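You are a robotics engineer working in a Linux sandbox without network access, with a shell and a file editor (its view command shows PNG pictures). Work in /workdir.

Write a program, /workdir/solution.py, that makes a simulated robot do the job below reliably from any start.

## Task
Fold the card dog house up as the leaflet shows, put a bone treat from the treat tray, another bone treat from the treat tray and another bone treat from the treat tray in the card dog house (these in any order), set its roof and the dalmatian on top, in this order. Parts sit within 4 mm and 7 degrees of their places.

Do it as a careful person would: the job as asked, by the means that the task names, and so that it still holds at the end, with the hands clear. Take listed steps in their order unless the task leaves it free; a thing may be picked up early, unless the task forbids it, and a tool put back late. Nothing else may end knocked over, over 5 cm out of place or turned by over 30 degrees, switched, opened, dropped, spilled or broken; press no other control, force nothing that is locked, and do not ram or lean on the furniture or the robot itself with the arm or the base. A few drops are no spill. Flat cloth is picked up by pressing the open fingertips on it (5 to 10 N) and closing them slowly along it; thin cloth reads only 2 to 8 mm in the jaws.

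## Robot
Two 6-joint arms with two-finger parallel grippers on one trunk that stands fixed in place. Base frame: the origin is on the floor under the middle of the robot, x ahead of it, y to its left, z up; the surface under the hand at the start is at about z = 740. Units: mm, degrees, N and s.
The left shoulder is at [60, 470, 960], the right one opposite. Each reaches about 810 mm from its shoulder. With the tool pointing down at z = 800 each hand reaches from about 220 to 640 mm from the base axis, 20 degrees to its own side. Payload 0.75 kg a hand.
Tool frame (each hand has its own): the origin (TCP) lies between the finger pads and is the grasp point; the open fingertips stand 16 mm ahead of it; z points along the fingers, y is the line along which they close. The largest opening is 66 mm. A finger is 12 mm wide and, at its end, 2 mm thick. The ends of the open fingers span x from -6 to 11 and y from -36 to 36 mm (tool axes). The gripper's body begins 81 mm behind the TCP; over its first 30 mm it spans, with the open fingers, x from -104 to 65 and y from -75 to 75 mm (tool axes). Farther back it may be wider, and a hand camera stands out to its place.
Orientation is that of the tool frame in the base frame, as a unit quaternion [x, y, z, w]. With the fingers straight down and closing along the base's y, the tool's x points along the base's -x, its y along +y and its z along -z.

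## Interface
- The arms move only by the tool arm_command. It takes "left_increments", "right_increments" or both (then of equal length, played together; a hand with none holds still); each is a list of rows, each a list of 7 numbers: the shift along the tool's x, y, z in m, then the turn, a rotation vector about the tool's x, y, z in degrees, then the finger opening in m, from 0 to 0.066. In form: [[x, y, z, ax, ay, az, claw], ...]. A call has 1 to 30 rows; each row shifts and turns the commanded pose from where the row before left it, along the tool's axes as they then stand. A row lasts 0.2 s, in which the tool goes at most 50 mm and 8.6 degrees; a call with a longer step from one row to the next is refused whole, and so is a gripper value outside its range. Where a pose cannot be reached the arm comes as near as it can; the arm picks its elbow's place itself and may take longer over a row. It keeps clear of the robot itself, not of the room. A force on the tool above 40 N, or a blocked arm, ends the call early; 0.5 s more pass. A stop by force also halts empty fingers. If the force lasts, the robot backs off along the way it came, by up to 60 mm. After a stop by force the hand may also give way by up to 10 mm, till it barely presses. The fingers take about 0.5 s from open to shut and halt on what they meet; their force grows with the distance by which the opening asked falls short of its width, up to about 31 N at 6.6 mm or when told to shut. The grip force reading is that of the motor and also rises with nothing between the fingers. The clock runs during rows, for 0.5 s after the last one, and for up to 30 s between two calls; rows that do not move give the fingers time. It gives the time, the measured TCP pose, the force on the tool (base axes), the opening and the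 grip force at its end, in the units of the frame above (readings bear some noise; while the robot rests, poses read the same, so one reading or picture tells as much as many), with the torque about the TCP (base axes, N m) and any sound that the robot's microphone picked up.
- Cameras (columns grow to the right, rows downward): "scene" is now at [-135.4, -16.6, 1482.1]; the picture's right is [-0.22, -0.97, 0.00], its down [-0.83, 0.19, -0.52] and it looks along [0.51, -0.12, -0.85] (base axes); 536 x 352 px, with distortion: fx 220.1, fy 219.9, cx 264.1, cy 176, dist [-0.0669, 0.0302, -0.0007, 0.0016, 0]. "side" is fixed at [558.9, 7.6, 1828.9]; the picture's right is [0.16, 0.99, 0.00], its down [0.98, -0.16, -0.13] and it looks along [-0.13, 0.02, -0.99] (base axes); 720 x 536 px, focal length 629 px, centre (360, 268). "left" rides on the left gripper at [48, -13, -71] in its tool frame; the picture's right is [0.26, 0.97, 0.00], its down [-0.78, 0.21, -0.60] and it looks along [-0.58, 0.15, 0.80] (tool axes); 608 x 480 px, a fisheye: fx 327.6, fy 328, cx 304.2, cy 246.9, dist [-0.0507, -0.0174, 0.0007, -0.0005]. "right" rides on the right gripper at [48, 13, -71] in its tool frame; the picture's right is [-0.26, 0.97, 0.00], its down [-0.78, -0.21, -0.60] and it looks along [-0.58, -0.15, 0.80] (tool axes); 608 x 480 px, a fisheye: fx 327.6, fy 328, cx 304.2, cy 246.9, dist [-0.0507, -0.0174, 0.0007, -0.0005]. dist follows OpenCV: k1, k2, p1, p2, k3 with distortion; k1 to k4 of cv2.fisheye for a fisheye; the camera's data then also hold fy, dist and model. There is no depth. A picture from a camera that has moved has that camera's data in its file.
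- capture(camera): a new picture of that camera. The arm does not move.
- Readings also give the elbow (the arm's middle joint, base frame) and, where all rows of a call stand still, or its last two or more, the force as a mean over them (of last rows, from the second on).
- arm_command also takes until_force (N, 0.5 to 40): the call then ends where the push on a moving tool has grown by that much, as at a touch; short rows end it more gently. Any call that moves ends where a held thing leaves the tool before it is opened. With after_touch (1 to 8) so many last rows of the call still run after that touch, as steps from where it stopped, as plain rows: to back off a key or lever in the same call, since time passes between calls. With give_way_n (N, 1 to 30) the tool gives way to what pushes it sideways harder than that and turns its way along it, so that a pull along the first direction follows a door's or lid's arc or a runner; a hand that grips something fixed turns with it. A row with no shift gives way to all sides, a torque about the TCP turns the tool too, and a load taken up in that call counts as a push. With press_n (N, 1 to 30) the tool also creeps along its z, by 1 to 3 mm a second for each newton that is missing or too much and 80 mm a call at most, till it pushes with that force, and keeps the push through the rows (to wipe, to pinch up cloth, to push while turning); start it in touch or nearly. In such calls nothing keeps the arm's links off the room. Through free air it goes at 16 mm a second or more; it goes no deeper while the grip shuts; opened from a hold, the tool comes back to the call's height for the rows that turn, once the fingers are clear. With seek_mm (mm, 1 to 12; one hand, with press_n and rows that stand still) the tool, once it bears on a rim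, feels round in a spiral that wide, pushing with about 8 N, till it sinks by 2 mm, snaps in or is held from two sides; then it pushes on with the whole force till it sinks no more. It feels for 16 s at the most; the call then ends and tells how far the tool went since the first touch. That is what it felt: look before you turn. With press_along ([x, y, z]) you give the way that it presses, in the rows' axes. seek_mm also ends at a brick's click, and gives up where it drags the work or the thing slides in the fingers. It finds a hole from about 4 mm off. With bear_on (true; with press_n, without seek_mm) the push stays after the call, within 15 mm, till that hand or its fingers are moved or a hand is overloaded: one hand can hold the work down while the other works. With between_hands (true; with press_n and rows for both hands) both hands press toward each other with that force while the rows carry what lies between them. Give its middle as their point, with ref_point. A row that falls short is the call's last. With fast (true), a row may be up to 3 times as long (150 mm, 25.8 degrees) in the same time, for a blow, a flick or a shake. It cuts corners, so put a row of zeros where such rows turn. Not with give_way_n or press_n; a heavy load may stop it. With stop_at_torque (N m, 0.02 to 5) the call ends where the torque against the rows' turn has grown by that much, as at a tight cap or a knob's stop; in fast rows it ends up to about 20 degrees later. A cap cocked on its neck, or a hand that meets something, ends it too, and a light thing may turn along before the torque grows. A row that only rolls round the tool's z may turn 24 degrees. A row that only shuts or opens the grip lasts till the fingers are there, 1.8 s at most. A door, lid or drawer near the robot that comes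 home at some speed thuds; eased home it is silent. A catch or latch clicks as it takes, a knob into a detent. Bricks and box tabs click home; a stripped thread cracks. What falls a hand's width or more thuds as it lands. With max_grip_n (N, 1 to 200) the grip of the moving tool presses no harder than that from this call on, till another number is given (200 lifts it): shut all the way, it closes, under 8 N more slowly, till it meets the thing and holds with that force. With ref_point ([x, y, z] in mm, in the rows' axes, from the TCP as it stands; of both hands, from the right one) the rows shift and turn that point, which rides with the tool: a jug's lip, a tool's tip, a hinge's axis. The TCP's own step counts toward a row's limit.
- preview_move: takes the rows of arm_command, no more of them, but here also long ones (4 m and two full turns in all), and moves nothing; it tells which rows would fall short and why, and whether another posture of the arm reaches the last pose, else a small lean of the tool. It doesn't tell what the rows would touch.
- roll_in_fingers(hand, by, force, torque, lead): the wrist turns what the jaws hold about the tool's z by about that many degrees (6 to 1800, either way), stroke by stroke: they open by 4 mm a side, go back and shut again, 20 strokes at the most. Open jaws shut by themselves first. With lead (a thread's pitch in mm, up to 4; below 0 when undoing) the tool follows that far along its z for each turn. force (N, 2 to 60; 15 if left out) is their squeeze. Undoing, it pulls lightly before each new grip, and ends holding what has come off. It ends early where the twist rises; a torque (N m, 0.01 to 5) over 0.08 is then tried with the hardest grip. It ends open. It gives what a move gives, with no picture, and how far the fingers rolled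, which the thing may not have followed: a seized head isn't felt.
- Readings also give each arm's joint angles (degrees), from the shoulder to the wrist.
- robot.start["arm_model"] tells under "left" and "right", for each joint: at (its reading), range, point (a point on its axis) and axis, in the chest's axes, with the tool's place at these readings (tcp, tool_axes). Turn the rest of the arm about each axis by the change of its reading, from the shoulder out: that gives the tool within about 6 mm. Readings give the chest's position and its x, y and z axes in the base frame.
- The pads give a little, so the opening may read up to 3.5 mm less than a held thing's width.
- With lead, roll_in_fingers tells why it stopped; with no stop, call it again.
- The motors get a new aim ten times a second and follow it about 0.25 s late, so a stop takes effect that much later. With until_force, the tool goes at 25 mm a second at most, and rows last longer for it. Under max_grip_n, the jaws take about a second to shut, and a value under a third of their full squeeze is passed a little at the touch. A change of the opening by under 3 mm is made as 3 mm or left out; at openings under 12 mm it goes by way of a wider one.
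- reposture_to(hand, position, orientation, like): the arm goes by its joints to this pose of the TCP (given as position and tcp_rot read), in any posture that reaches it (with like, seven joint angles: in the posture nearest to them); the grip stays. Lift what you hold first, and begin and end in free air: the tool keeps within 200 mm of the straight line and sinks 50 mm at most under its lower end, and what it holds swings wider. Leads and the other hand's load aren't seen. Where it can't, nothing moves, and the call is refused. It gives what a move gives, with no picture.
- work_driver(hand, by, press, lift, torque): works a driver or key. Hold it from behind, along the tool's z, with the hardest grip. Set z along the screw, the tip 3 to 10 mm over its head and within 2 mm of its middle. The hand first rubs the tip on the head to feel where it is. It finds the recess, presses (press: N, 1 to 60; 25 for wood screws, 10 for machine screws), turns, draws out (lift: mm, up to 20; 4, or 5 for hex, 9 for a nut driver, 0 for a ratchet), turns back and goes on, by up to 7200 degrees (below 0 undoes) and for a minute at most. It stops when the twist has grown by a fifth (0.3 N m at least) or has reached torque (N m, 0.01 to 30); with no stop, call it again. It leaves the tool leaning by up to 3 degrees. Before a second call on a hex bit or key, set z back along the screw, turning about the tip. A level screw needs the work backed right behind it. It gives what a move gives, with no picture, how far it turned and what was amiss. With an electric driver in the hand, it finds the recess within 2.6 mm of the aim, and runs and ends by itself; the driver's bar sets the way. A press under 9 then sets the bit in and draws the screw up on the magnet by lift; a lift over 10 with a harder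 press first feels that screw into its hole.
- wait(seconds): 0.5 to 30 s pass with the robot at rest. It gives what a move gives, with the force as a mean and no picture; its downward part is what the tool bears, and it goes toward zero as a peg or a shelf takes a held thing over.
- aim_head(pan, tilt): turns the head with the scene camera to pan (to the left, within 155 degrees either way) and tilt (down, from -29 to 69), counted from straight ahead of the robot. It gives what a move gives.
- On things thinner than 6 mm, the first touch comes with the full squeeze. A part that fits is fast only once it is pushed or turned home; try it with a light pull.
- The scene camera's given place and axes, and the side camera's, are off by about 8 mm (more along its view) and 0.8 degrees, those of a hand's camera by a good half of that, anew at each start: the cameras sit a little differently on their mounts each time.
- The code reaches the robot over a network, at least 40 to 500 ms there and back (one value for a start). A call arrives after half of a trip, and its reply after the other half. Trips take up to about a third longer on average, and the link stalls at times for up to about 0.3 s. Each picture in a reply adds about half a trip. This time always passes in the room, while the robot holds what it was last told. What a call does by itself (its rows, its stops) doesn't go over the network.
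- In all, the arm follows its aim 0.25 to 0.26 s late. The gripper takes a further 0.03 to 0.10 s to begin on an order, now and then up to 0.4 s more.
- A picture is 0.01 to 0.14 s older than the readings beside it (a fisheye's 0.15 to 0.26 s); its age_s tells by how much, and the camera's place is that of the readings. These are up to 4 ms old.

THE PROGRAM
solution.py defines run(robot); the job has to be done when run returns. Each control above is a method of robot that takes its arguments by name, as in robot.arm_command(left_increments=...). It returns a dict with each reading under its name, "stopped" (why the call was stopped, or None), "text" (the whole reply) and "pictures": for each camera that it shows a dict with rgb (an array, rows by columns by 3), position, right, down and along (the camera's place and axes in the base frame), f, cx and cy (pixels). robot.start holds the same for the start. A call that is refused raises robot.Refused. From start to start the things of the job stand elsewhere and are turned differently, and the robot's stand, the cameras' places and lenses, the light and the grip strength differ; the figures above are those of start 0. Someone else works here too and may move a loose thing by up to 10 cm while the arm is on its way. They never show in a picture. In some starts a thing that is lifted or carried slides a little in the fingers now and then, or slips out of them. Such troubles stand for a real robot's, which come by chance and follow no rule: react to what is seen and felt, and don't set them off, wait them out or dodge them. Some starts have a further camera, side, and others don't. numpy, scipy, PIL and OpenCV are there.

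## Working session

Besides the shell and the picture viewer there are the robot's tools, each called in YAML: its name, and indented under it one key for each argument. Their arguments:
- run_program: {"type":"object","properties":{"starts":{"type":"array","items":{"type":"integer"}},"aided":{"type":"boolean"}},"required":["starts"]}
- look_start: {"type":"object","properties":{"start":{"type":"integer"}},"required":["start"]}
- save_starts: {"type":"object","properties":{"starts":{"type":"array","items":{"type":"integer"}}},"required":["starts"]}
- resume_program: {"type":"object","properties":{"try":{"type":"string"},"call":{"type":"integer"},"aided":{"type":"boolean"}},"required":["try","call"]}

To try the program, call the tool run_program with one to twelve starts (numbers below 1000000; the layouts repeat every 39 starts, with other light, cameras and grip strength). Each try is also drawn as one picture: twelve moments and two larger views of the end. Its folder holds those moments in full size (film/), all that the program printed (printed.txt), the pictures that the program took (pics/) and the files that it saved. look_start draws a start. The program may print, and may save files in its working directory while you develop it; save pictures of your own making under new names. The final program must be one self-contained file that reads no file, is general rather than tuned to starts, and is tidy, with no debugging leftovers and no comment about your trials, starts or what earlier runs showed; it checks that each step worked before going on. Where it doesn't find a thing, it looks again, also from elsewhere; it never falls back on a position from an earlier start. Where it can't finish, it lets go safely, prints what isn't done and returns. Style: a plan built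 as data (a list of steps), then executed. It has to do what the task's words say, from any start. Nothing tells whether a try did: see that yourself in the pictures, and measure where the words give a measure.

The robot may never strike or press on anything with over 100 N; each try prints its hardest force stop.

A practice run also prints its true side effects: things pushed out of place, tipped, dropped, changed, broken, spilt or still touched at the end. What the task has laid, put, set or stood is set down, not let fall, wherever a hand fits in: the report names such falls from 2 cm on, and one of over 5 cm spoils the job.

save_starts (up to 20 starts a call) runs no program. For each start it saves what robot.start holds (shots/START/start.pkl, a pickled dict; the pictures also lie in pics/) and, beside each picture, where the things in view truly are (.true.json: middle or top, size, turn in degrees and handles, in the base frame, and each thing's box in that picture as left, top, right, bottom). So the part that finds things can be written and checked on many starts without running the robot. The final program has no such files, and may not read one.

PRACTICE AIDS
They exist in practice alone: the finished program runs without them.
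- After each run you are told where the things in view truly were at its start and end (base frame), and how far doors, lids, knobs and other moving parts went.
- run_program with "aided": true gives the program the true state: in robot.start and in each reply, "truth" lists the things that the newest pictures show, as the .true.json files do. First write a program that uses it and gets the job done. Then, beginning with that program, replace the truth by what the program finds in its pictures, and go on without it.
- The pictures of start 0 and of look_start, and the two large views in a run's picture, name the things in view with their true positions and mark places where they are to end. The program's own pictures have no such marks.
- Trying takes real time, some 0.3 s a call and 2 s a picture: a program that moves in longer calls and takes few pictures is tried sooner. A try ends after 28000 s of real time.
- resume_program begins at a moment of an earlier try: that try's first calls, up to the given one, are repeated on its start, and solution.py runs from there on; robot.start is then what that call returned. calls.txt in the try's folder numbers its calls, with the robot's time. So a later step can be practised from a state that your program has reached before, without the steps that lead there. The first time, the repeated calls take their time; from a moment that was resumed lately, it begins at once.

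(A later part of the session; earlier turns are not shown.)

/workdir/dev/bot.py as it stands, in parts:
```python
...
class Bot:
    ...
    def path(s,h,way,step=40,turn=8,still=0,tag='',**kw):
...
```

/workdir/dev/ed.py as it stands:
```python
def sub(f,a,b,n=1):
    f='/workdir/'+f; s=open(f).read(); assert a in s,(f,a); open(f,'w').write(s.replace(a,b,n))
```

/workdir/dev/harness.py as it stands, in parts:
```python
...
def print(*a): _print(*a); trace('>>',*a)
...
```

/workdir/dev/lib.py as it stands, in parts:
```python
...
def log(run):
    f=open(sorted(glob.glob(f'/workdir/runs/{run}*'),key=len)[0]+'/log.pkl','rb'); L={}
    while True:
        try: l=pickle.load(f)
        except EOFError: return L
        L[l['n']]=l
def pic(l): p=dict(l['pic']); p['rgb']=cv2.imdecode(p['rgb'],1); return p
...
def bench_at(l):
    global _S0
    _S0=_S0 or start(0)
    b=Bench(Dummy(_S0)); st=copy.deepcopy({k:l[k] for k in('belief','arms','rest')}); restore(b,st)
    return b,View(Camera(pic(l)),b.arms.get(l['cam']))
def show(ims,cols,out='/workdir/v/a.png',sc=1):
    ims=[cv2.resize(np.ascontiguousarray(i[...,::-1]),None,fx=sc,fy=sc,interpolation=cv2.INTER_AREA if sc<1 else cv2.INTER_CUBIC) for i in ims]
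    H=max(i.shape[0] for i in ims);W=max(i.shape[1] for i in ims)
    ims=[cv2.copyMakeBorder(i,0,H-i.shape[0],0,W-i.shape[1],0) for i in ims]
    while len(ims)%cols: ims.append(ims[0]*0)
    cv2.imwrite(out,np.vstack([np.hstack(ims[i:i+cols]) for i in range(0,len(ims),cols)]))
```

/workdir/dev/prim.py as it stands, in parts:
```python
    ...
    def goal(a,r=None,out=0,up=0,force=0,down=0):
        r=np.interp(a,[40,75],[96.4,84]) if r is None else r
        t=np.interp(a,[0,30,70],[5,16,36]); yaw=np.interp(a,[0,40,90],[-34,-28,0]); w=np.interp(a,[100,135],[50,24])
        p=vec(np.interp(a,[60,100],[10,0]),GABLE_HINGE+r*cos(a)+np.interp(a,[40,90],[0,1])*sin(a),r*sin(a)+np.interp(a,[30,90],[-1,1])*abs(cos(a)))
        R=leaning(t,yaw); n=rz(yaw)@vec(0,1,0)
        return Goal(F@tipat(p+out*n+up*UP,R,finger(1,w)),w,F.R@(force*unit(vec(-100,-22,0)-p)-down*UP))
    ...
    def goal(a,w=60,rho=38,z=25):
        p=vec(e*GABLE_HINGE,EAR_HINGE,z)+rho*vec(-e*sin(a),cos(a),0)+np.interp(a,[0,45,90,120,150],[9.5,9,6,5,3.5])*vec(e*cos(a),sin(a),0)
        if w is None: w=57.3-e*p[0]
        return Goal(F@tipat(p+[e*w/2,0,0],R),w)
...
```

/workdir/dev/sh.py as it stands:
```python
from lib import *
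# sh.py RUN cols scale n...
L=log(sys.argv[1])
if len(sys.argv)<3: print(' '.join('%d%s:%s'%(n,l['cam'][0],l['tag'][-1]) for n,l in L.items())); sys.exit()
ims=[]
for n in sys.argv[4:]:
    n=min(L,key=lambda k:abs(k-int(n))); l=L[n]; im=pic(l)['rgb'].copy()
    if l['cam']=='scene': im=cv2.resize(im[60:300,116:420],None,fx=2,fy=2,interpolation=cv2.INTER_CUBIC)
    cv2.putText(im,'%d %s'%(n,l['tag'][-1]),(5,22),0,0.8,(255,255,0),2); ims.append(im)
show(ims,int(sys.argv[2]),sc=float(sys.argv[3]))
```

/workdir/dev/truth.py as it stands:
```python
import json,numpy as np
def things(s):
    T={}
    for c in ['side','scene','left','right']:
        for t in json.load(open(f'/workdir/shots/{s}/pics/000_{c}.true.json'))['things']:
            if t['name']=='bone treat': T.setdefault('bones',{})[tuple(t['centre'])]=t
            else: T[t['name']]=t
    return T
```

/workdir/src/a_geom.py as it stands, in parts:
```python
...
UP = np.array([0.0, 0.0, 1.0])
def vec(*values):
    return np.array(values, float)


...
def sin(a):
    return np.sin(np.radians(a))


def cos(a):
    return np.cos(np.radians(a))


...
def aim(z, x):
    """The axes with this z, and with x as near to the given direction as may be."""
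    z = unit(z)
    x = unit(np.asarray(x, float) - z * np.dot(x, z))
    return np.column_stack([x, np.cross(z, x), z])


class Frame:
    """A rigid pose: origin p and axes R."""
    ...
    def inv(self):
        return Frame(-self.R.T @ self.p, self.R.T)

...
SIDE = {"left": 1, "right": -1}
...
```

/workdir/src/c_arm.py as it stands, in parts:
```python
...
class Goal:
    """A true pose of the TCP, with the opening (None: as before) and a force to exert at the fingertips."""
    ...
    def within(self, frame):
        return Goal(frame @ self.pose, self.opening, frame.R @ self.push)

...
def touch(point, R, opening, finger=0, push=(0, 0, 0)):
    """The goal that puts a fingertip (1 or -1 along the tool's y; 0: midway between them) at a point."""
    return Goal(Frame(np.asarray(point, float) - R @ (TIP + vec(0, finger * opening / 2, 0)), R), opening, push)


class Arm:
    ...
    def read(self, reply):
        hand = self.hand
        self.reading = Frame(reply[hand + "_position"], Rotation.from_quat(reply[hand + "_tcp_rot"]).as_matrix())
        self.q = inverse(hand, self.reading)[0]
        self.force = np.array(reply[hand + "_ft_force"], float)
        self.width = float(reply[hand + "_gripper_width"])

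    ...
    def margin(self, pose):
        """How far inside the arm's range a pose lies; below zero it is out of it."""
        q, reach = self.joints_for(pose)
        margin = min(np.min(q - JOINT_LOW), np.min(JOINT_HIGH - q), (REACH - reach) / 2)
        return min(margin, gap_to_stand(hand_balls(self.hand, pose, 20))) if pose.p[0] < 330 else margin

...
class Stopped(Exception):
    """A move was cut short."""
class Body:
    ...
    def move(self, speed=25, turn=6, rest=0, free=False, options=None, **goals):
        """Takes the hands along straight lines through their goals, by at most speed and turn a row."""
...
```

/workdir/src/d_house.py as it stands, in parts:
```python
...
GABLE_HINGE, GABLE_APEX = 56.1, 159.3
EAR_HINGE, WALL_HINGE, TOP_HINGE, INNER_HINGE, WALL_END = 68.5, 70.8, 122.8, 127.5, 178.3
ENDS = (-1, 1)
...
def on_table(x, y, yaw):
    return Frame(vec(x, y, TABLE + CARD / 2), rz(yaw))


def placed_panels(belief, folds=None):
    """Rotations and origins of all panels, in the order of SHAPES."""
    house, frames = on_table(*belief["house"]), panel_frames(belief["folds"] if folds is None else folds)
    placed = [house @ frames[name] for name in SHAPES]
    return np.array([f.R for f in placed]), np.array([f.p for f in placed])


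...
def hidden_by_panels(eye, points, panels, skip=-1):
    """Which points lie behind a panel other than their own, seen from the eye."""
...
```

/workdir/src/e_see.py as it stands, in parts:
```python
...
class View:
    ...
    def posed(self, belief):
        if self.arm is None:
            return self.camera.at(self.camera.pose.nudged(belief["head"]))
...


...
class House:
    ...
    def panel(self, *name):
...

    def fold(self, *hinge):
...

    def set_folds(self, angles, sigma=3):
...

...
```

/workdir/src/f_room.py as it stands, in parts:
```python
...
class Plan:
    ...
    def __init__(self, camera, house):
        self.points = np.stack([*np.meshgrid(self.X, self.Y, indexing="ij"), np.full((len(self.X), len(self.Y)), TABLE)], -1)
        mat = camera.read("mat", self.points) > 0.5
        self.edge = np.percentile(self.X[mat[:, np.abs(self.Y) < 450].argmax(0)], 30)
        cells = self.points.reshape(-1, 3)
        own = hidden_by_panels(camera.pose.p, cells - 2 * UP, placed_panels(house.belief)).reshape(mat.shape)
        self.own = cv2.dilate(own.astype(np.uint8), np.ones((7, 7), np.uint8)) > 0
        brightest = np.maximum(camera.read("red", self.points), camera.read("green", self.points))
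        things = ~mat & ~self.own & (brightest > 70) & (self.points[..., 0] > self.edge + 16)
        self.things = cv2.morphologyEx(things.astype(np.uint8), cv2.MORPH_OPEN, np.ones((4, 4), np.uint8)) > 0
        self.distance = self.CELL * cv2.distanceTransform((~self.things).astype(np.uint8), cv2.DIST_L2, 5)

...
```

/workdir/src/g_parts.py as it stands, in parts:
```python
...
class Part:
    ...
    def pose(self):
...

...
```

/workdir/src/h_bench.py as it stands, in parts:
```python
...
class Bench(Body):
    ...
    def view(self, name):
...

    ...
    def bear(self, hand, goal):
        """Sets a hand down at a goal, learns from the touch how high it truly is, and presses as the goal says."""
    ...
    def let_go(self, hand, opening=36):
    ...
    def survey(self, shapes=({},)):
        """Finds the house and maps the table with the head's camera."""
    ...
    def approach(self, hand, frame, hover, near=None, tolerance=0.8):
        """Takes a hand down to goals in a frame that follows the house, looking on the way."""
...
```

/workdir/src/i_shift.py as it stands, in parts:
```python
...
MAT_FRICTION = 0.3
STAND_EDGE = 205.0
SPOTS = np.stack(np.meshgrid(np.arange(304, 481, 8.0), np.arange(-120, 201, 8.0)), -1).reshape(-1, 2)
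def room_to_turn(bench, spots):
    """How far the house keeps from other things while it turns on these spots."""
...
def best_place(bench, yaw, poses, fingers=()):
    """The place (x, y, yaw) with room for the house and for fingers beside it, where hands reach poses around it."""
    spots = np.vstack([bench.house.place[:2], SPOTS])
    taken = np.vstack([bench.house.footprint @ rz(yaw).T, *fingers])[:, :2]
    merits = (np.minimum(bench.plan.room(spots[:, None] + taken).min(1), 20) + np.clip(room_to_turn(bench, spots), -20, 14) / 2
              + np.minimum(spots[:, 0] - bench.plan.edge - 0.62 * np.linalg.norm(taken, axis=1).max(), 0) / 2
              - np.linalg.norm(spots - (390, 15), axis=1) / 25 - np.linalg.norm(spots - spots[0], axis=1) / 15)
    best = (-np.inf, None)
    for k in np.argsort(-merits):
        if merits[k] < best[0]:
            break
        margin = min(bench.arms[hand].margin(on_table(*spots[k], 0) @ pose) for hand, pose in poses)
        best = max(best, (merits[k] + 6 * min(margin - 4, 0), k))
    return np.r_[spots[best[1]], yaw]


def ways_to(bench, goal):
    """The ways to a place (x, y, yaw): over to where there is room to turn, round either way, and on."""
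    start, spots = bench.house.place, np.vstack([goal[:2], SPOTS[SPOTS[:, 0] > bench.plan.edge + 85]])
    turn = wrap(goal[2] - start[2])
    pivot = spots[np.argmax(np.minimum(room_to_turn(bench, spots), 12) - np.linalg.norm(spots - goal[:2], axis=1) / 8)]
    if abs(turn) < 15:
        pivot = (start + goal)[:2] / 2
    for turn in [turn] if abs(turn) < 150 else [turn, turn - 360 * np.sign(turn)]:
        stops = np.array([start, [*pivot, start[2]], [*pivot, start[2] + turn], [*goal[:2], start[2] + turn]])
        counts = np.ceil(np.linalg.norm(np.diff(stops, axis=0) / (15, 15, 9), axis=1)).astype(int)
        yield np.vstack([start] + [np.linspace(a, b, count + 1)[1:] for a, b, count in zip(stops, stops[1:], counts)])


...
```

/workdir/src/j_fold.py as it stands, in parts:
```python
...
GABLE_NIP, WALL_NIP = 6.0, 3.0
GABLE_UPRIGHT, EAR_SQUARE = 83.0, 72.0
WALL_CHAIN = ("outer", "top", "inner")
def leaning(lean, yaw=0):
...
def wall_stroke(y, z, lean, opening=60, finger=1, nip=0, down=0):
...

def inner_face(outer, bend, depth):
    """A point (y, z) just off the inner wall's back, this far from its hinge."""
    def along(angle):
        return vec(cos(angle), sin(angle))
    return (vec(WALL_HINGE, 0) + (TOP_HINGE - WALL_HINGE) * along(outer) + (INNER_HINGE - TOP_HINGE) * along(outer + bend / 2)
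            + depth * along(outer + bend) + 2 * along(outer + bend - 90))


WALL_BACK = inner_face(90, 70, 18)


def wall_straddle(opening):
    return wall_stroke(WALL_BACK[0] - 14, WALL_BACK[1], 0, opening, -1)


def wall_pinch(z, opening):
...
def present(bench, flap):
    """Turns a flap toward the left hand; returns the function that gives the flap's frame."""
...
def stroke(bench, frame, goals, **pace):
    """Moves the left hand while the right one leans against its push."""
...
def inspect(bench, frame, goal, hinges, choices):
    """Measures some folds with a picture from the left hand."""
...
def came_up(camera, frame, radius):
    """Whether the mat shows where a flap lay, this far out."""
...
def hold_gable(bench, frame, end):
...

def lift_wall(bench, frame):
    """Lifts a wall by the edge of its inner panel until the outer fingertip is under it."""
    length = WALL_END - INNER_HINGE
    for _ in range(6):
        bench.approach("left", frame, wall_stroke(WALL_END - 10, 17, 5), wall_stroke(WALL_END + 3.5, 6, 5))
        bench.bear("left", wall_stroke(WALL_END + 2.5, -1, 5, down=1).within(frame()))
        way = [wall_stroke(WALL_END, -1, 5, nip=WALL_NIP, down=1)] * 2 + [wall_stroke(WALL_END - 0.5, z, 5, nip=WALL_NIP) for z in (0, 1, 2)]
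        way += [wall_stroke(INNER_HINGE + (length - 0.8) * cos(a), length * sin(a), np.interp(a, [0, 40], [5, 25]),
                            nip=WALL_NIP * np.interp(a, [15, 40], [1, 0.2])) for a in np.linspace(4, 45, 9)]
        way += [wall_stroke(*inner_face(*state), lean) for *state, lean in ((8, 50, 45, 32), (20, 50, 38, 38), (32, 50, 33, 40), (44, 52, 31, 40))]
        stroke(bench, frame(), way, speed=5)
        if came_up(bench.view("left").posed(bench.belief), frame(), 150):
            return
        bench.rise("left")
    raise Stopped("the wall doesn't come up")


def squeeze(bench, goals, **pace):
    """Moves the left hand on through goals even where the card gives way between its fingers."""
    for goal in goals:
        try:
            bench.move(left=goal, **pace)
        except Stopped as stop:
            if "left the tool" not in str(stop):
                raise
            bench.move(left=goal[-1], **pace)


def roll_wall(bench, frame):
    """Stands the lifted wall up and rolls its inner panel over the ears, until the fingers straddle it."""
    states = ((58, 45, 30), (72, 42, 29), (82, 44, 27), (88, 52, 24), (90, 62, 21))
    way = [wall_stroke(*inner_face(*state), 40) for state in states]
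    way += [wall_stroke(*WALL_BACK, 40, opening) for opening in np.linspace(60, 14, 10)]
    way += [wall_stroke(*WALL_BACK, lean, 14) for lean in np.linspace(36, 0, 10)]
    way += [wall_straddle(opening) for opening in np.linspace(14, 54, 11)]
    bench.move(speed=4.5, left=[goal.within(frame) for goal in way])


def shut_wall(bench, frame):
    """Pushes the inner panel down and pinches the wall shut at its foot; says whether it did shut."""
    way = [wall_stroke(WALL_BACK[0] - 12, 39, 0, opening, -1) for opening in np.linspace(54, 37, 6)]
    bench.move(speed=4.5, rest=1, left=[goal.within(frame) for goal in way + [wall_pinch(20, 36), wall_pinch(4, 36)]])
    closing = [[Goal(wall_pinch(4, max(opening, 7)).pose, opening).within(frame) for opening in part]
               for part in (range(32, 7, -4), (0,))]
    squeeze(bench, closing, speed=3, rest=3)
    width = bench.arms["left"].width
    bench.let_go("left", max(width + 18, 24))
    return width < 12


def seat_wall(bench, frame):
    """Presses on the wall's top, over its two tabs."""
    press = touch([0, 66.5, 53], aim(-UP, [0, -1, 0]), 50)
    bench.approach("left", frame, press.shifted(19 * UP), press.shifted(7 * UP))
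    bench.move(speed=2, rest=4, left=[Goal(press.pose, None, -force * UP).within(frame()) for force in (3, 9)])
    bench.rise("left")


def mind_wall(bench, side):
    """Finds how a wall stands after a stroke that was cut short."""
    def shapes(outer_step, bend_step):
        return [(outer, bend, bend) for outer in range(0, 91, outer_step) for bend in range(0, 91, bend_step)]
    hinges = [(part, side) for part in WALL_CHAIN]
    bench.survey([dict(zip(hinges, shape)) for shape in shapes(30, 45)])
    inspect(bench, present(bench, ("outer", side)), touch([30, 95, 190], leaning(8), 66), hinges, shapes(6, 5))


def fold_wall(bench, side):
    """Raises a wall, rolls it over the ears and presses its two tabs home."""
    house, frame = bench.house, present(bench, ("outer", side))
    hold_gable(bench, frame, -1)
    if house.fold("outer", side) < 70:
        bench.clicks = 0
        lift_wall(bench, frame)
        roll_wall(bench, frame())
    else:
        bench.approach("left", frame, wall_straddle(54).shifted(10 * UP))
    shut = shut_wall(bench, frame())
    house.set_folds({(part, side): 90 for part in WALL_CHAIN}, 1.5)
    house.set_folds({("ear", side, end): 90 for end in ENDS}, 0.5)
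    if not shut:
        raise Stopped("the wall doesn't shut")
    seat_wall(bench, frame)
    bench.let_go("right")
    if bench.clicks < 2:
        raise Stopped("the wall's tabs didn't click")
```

```bash
cd /workdir && python3 dev/sh.py 045_start64 | tr ' ' '\n' | tr '\n' ' ' | cut -c1-100; sed -n '/^#30[2-9] /p;/^#31[0-9] /p;/^#32[0-9] /p;/^#33[0-6] /p' runs/045_start64/forces.txt | sed -E 's/ r F/ || r F/; s/q\[[^]]*\] w([0-9.]+)$//' | cut -c1-170; python3 - <<'EOF'
exec(open('/workdir/dev/lib.py').read())
L=log('045_start64'); ns=[n for n in L if 302<n<345]; print([(n,L[n]['cam'],L[n]['tag'][-1]) for n in ns])
for n in ns:
    T={t['name']:t for t in L[n]['truth']}; print(n,[T.get('card dog house left '+k,{}).get('now') for k in('outer wall','wall top','inner wall')],T['card dog house']['centre'])
show([pic(L[n])['rgb'] for n in ns[:6]],3,sc=0.85)
EOF
```

```text
3l:get_ready 4r:get_ready 8s:survey 9s:survey 12l:look 13r:look 22s:survey 25l:look 26r:look 34s:sur
#302 fold_wall/hold_gable l F[1. 0. 1.] |2| p[ 244.  404. 1002.] q[ 18. -28. 128.   1.  83.  20.] w66.0 || r F[-2.  2. 11.] |12| p[392.  10. 816.] 
#303 approach/travel l F[-4.  3.  0.] |5| p[448. 192. 906.] q[34. 27. 82.  5. 70. 35.] w60.0 || r F[-2.  1. 14.] |14| p[392.  10. 816.] 
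#304 picture/wait l F[-4.  2. -0.] |5| p[448. 192. 906.] q[34. 27. 82.  5. 70. 35.] w60.0 || r F[-2.  0. 14.] |14| p[392.  10. 816.] 
#306 lift_wall/approach l F[ 0. -0.  1.] |1| p[449. 190. 783.] q[34. 38. 88.  6. 53. 34.] w60.0 || r F[ 1.  0. 14.] |14| p[392.  10. 816.] 
#307 picture/wait l F[0. 0. 2.] |2| p[449. 190. 783.] q[34. 38. 88.  6. 52. 34.] w60.0 || r F[-0.  2. 13.] |13| p[392.  10. 816.] 
#309 lift_wall/approach l F[1. 0. 2.] |2| p[447. 205. 769.] q[32. 38. 91.  6. 50. 32.] w60.0 || r F[ 1.  1. 13.] |13| p[392.  10. 816.] 
#310 approach/settle l F[-4.  3.  1.] |5| p[447. 204. 768.] q[32. 39. 91.  6. 50. 32.] w60.0 || r F[-0.  2. 14.] |14| p[392.  10. 816.] 
#311 approach/settle l F[1. 1. 1.] |2| p[446. 206. 766.] q[32. 39. 91.  6. 50. 32.] w60.0 || r F[-1.  1. 14.] |15| p[392.  10. 816.] 
#312 approach/settle l F[-3.  2.  1.] |4| p[447. 205. 767.] q[32. 39. 91.  6. 50. 32.] w60.0 || r F[-1.  1. 13.] |13| p[392.  10. 816.] 
#313 _bear/bear l F[-7.  5.  8.] |12| p[447. 205. 758.] q[32. 40. 90.  6. 50. 32.] w60.2 || r F[ 0.  2. 13.] |14| p[392.  10. 816.] 
#314 _bear/bear l F[-4.  4.  6.] |8| p[448. 204. 759.] q[32. 40. 90.  6. 49. 32.] w60.5 || r F[ 0.  2. 14.] |14| p[392.  10. 816.] 
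#315 lift_wall/stroke l F[ 1.  1. -2.] |3| p[451. 165. 837.] q[ 24.  31. 101.  56.  46. -12.] w60.0 || r F[-2.  0. 14.] |14| p[393.   9. 816.] 
#316 lift_wall/stroke l F[-4.  3.  2.] |5| p[447. 141. 846.] q[27. 31. 98. 56. 46. -8.] w60.0 || r F[-1.  1. 15.] |15| p[393.   9. 816.] 
#317 picture/wait l F[-3.  1.  2.] |4| p[447. 141. 847.] q[27. 31. 98. 56. 46. -8.] w60.0 || r F[-2.  0. 15.] |15| p[393.   9. 816.] 
#319 lift_wall/rise l F[ 1. -0. -4.] |4| p[446. 142. 917.] q[27. 24. 95. 48. 53.  3.] w60.0 || r F[-1. -0. 15.] |15| p[393.   9. 816.] 
#320 approach/travel l F[-4.  3. -0.] |4| p[446. 192. 897.] q[34. 28. 82.  6. 70. 35.] w60.0 || r F[-1.  1. 14.] |14| p[393.   9. 816.] 
#321 picture/wait l F[-2.  2. -0.] |3| p[446. 191. 897.] q[34. 28. 82.  5. 70. 36.] w60.0 || r F[-1.  0. 16.] |16| p[393.   9. 816.] 
#323 lift_wall/approach l F[ 0. -0.  3.] |3| p[448. 188. 778.] q[34. 39. 87.  6. 53. 34.] w60.0 || r F[-1.  0. 14.] |14| p[393.   9. 816.] 
#324 picture/wait l F[ 0. -1.  2.] |2| p[448. 188. 778.] q[34. 39. 87.  6. 53. 34.] w60.0 || r F[-1.  0. 15.] |15| p[393.   9. 816.] 
#326 lift_wall/approach l F[ 4. -2. -2.] |5| p[447. 210. 767.] q[32. 38. 92.  6. 49. 32.] w60.0 || r F[-1.  0. 16.] |16| p[393.   9. 816.] 
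#327 approach/settle l F[-4.  3.  1.] |5| p[446. 210. 767.] q[32. 38. 92.  6. 49. 32.] w60.0 || r F[-1.  0. 15.] |15| p[393.   9. 816.] 
#328 _bear/bear l F[-4.  4.  9.] |11| p[445. 210. 759.] q[32. 39. 92.  6. 49. 32.] w60.2 || r F[-1.  1. 15.] |15| p[393.   9. 815.] 
#329 _bear/bear l F[-8.  6.  6.] |12| p[445. 210. 759.] q[32. 39. 92.  7. 49. 32.] w60.5 || r F[-2. -1. 15.] |15| p[393.   9. 815.] 
#330 lift_wall/stroke l F[ 0.  0. -4.] |4| p[448. 170. 834.] q[ 24.  30. 102.  56.  46. -12.] w60.0 || r F[-1. -1. 13.] |13| p[393.   9. 815.] 
#331 lift_wall/stroke l F[-4.  2.  0.] |5| p[449. 150. 845.] q[26. 31. 99. 56. 46. -9.] w60.0 || r F[-1.  0. 14.] |14| p[393.   9. 815.] 
#332 picture/wait l F[-4.  3.  0.] |5| p[449. 149. 845.] q[26. 31. 99. 56. 46. -9.] w60.0 || r F[-1.  0. 14.] |14| p[393.   9. 815.] 
#334 fold_wall/roll_wall l F[-4.  2.  1.] |5| p[448. 107. 822.] q[34. 37. 88. 34. 45. 16.] w14.2 || r F[-1.  1. 15.] |15| p[393.   9. 815.] 
#335 fold_wall/roll_wall l F[ 6. -5. -2.] |8| p[450. 124. 820.] q[42. 44. 68.  0. 70. 45.] w54.2 || r F[ 1.  3. 15.] |15| p[393.   9. 815.] 
#336 fold_wall/shut_wall l F[-1.  0.  2.] |2| p[451. 113. 762.] q[42. 51. 66.  0. 64. 46.] w36.8 || r F[ 0.  3. 16.] |16| p[393.   9. 815.] 
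[(305, 'left', 'look'), (308, 'left', 'look'), (318, 'left', 'lift_wall'), (322, 'left', 'look'), (325, 'left', 'look'), (333, 'left', 'lift_wall'), (343, 'left', 'look')]
305 [None, None, None] [447.0, 48.0, 741.0]
308 [-0.0, 0.4, -0.1] [447.0, 48.0, 741.0]
318 [0.0, 24.0, 4.8] [447.0, 47.0, 741.0]
322 [None, None, 4.8] [447.0, 47.0, 741.0]
325 [-0.0, 17.2, 4.4] [447.0, 47.0, 741.0]
333 [20.9, 58.6, 17.2] [447.0, 47.0, 741.0]
343 [None, None, None] [447.0, 47.0, 741.0]
```

View /workdir/v/a.png

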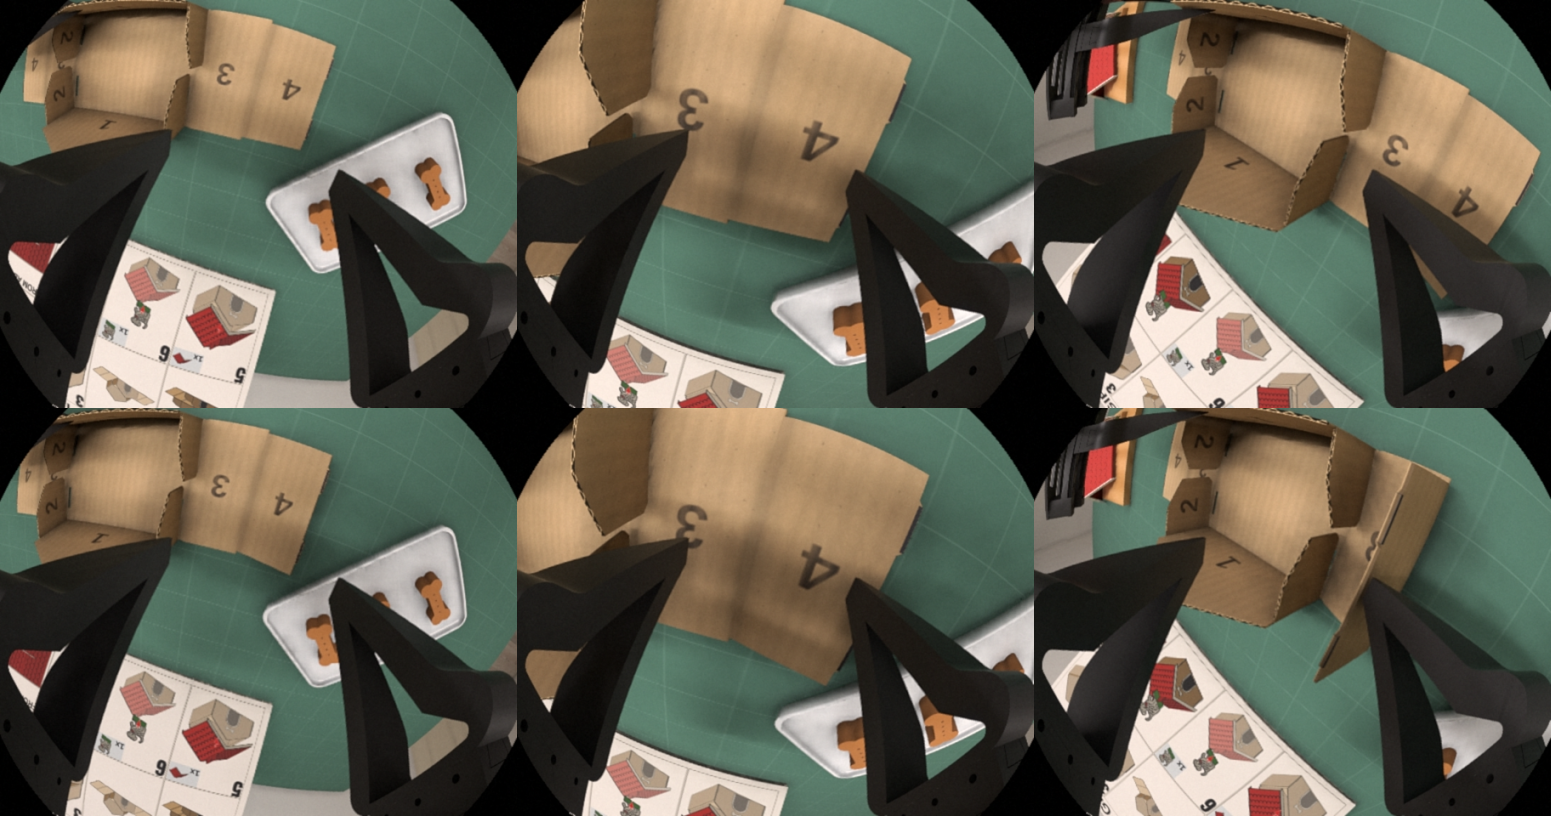

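```bash
cd /workdir && cat > /tmp/e4.py <<'EOF'
import sys,re; sys.path.insert(0,'/workdir/dev')
from ed import sub
s=open('src/j_fold.py').read()
i=s.index('def lift_wall('); j=s.index('def squeeze(')
s=s[:i]+'''def lift_wall(bench, frame):
    """Lifts a flat wall by the edge of its inner panel until the outer fingertip is under it."""
    length = WALL_END - INNER_HINGE
    bench.approach("left", frame, wall_stroke(WALL_END - 10, 17, 5), wall_stroke(WALL_END + 3.5, 6, 5))
    bench.bear("left", wall_stroke(WALL_END + 2.5, -1, 5, down=1).within(frame()))
    way = [wall_stroke(WALL_END, -1, 5, nip=WALL_NIP, down=1)] * 2
    way += [wall_stroke(WALL_END - 0.5, z, 5, nip=WALL_NIP) for z in (0, 1, 2)]
    way += [wall_stroke(INNER_HINGE + (length - 0.8) * cos(a), length * sin(a), np.interp(a, [0, 40], [5, 25]),
                        nip=WALL_NIP * np.interp(a, [15, 40], [1, 0.2])) for a in np.linspace(4, 40, 8)]
    way += [wall_stroke(*inner_face(0, bend, depth), lean) for bend, depth, lean in ((44, 45, 32), (48, 36, 38))]
    stroke(bench, frame(), way, speed=5)


def reach_behind_wall(bench, frame, outer, bend):
    """Takes the outer fingertip down beside a wall that stands partly bent."""
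    edge, top = inner_face(outer, bend, WALL_END - INNER_HINGE), inner_face(outer, bend, 0)
    y, z, lean = max(edge[0], top[0]) + 14, max(edge[1], top[1]), np.interp(outer + bend, [15, 40], [25, 40])
    bench.approach("left", frame, wall_stroke(y, z + 8, lean))
    bench.move(speed=8, left=wall_stroke(y, np.clip(z - 14, 2, wall_foot(outer, bend)[1]), lean).within(frame()))


def raise_wall(bench, frame, outer, bend):
    """Pushes the wall up from behind, and checks that it has left the table."""
    way = [wall_stroke(*wall_foot(a, bend), 40) for a in np.linspace(outer, max(outer, 74), 7)]
    bench.move(speed=4.5, left=[goal.within(frame) for goal in way])
    if not came_up(bench.view("left").posed(bench.belief), frame, 112):
        raise Stopped("the wall doesn't come up")


'''+s[j:]
i=s.index('def roll_wall('); j=s.index('def seat_wall(')
s=s[:i]+'''def roll_wall(bench, frame):
    """Rolls the inner panel over the ears, changes fingers on its back, and pushes it down inside."""
    way = [wall_stroke(*inner_face(*state), 40) for state in ((82, 48, 24), (88, 54, 23), (90, 62, 21))]
    way += [wall_stroke(*WALL_BACK, 40, opening) for opening in np.linspace(60, 14, 10)]
    way += [wall_stroke(*WALL_BACK, lean, 14) for lean in np.linspace(36, 0, 10)]
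    way += [wall_stroke(WALL_BACK[0] - 14, WALL_BACK[1], 0, opening, -1) for opening in np.linspace(14, 54, 11)]
    way += [wall_stroke(WALL_BACK[0] - 12, 39, 0, opening, -1) for opening in np.linspace(54, 37, 6)]
    bench.move(speed=4.5, left=[goal.within(frame) for goal in way])


def tuck_wall(bench, frame):
    """Holds up a wall whose inner panel hangs over the ears already, and pushes that down inside."""
    way = [wall_stroke(WALL_HINGE + 3, 44, 40, opening) for opening in np.linspace(60, 37, 6)]
    way += [wall_stroke(WALL_HINGE + 3, 40, lean, 37) for lean in np.linspace(36, 0, 10)]
    bench.move(speed=4.5, left=[goal.within(frame) for goal in way])


def shut_wall(bench, frame):
    """Pinches the wall shut at its foot; says whether it did shut."""
    bench.move(speed=4.5, rest=1, left=[wall_pinch(z, 36).within(frame) for z in (20, 4)])
    closing = [[Goal(wall_pinch(4, max(opening, 7)).pose, opening).within(frame) for opening in part]
               for part in (range(32, 7, -4), (0,))]
    squeeze(bench, closing, speed=3, rest=3)
    width = bench.arms["left"].width
    bench.let_go("left", max(width + 18, 24))
    return width < 12


'''+s[j:]
i=s.index('def mind_wall(')
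s=s[:i]+'''def mind_wall(bench, side):
    """Finds how a wall stands after a stroke that was cut short."""
    def shapes(outer_step, top_step, inners):
        return [shape for shape in itertools.product(range(0, 91, outer_step), range(0, 91, top_step), inners)
                if shape[2] < shape[1] + 10]
    hinges = [(part, side) for part in WALL_CHAIN]
    bench.survey([dict(zip(hinges, shape)) for shape in shapes(30, 30, (3, 60))])
    overview = touch([30, 95, 190], leaning(8), 66)
    inspect(bench, present(bench, ("outer", side)), overview, hinges, shapes(5, 6, (3, 30, 60, 90)))


def fold_wall(bench, side):
    """Raises a wall, rolls it over the ears and presses its two tabs home."""
    house, frame = bench.house, present(bench, ("outer", side))
    hold_gable(bench, frame, -1)
    outer, top, inner = (max(house.fold(part, side), 0) for part in WALL_CHAIN)
    bend, stays_shut = top + inner, min(outer, top, inner) > 83
    if outer < 70:
        bench.clicks = 0
    if outer + bend < 15:
        lift_wall(bench, frame)
    else:
        reach_behind_wall(bench, frame, outer, bend)
    raise_wall(bench, frame(), outer, max(bend, 48))
    (roll_wall if bend < WALL_CURLED else tuck_wall)(bench, frame())
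    shut = shut_wall(bench, frame())
    house.set_folds({(part, side): 90 for part in WALL_CHAIN}, 1.5)
    house.set_folds({("ear", side, end): 90 for end in ENDS}, 0.5)
    if not shut:
        raise Stopped("the wall doesn't shut")
    seat_wall(bench, frame)
    bench.let_go("right")
    if bench.clicks < 2 and not stays_shut:
        raise Stopped("the wall's tabs didn't click")
'''
open('src/j_fold.py','w').write(s)
sub('src/j_fold.py','''def inner_face(outer, bend, depth):
    """A point (y, z) just off the inner wall's back, this far from its hinge."""
    def along(angle):
        return vec(cos(angle), sin(angle))
''','''def along(angle):
    return vec(cos(angle), sin(angle))


def inner_face(outer, bend, depth):
    """A point (y, z) just off the inner wall's back, this far from its hinge."""
''')
sub('src/j_fold.py','''def wall_straddle(opening):
    return wall_stroke(WALL_BACK[0] - 14, WALL_BACK[1], 0, opening, -1)
''','''def wall_foot(outer, bend):
    """Where a push raises the whole wall: behind the inner panel's foot or, once that is curled, behind the outer one."""
    if bend < WALL_CURLED:
        return inner_face(outer, bend, min(36 * cos(bend), 22))
    return np.maximum(vec(WALL_HINGE, 0) + 44 * along(outer) + 2 * along(outer - 90), 2)
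''')
sub('src/j_fold.py','GABLE_UPRIGHT, EAR_SQUARE = 83.0, 72.0','GABLE_UPRIGHT, EAR_SQUARE, WALL_CURLED = 83.0, 72.0, 78.0')
sub('src/f_room.py','''        own = hidden_by_panels(camera.pose.p, cells - 2 * UP, placed_panels(house.belief)).reshape(mat.shape)
''','''        folds = house.belief["folds"] * (np.abs(house.belief["folds"]) > 6)
        own = hidden_by_panels(camera.pose.p, cells - 2 * UP, placed_panels(house.belief, folds)).reshape(mat.shape)
''')
sub('src/i_shift.py','''    pivot = spots[np.argmax(np.minimum(room_to_turn(bench, spots), 12) - np.linalg.norm(spots - goal[:2], axis=1) / 8)]
    if abs(turn) < 15:
        pivot = (start + goal)[:2] / 2
    for turn in [turn] if abs(turn) < 150 else [turn, turn - 360 * np.sign(turn)]:
''','''    merits = np.minimum(room_to_turn(bench, spots), 12) - np.linalg.norm(spots - goal[:2], axis=1) / 8
    pivot = spots[np.argmax(merits - np.maximum(spots[:, 0] - EASY_REACH, 0) / 2)]
    if abs(turn) < 15:
        pivot = (start + goal)[:2] / 2
    for turn in [turn] if abs(turn) < 150 else [turn, turn - 360 * np.sign(turn)]:
''')
sub('src/i_shift.py','STAND_EDGE = 205.0','STAND_EDGE, EASY_REACH = 205.0, 408.0')
sub('src/i_shift.py','''              - np.linalg.norm(spots - (390, 15), axis=1) / 25 -''','''              - np.maximum(spots[:, 0] - EASY_REACH, 0) / 6
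              - np.linalg.norm(spots - (390, 15), axis=1) / 25 -''')
EOF
python3 /tmp/e4.py; grep -n "along" src/k_fill.py src/g_parts.py | cut -c1-120; cat > dev/t36.py <<'EOF'
exec(open('/workdir/dev/lib.py').read())
# can a house with one or two standing gables be turned everywhere, from every spot?
L=log('045_start65'); b,v=bench_at(L[77])
def holds(b,standing):
    house=b.house
    def grip(hold):
        _, end, flip, lean = hold
        axes = aim([sin(lean), -end * cos(lean), 0], [flip, 0, 0])
        return house.pose.inv() @ house.panel("gable", end) @ Frame(vec(0, end * (GABLE_APEX - 14), 0), axes)
    return {hold: grip(hold) for hold in itertools.product(SIDE, standing, ENDS, (0, -20, 20))}
G=holds(b,[1])
for y in (160,120,80,40,0,-40,-80,-120):
    row=[]
    for x in range(320,481,16):
        ok=[[b.arms[h[0]].margin(on_table(x,y,a)@g)>4 for a in range(10,-171,-9)] for h,g in G.items()]
        ok=np.array(ok); row.append('%3d'%(ok[:,1:]&ok[:,:-1]).any(0).sum())
    print('%4d'%y,*row)
print('    ',*range(320,481,16))
EOF
python3 dev/t36.py
```

```text
src/k_fill.py:163:    """Lowers the roof onto the gables' peaks, and shifts it along its ridge until it lies midway."""
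src/k_fill.py:164:    roof, along = bench.roof, 0
src/k_fill.py:167:        return roof.hand_for(site(bench) @ ROOF_SEAT @ Frame([0, along, height]))
src/k_fill.py:183:        along = np.clip(along - off / 2, -3, 3)
src/g_parts.py:6:    """Patches of a material on a level: their poses (x along the patch), lengths and widths, the large
src/g_parts.py:67:        along = vec(0, 1, 0)
src/g_parts.py:68:        rows += [(ROOF_SPAN * down + y * along, along, down, normal) for y in np.linspace(-55, 55, 20)
src/g_parts.py:69:        rows += [(u * down + e * ROOF_END * along, down, e * along, normal) for e in ENDS for u in np.
src/g_parts.py:74:    """Its origin is on the middle of the ridge, which runs along y."""
 160  20  20  20  20  20  20  20  20  20  20  20
 120  20  20  20  20  20  20  20  20  20  17  15
  80  20  20  20  20  20  20  20  16  14  12  11
  40  20  20  20  20  20  20  20  18  17  15  12
   0  20  20  20  20  20  20  20  18  17  15  13
 -40  20  20  20  20  20  20  20  18  16  14  12
 -80  20  20  20  20  20  20  19  17  14  12  11
-120  20  20  20  20  20  20  20  20  20  17  15
     320 336 352 368 384 400 416 432 448 464 480
```

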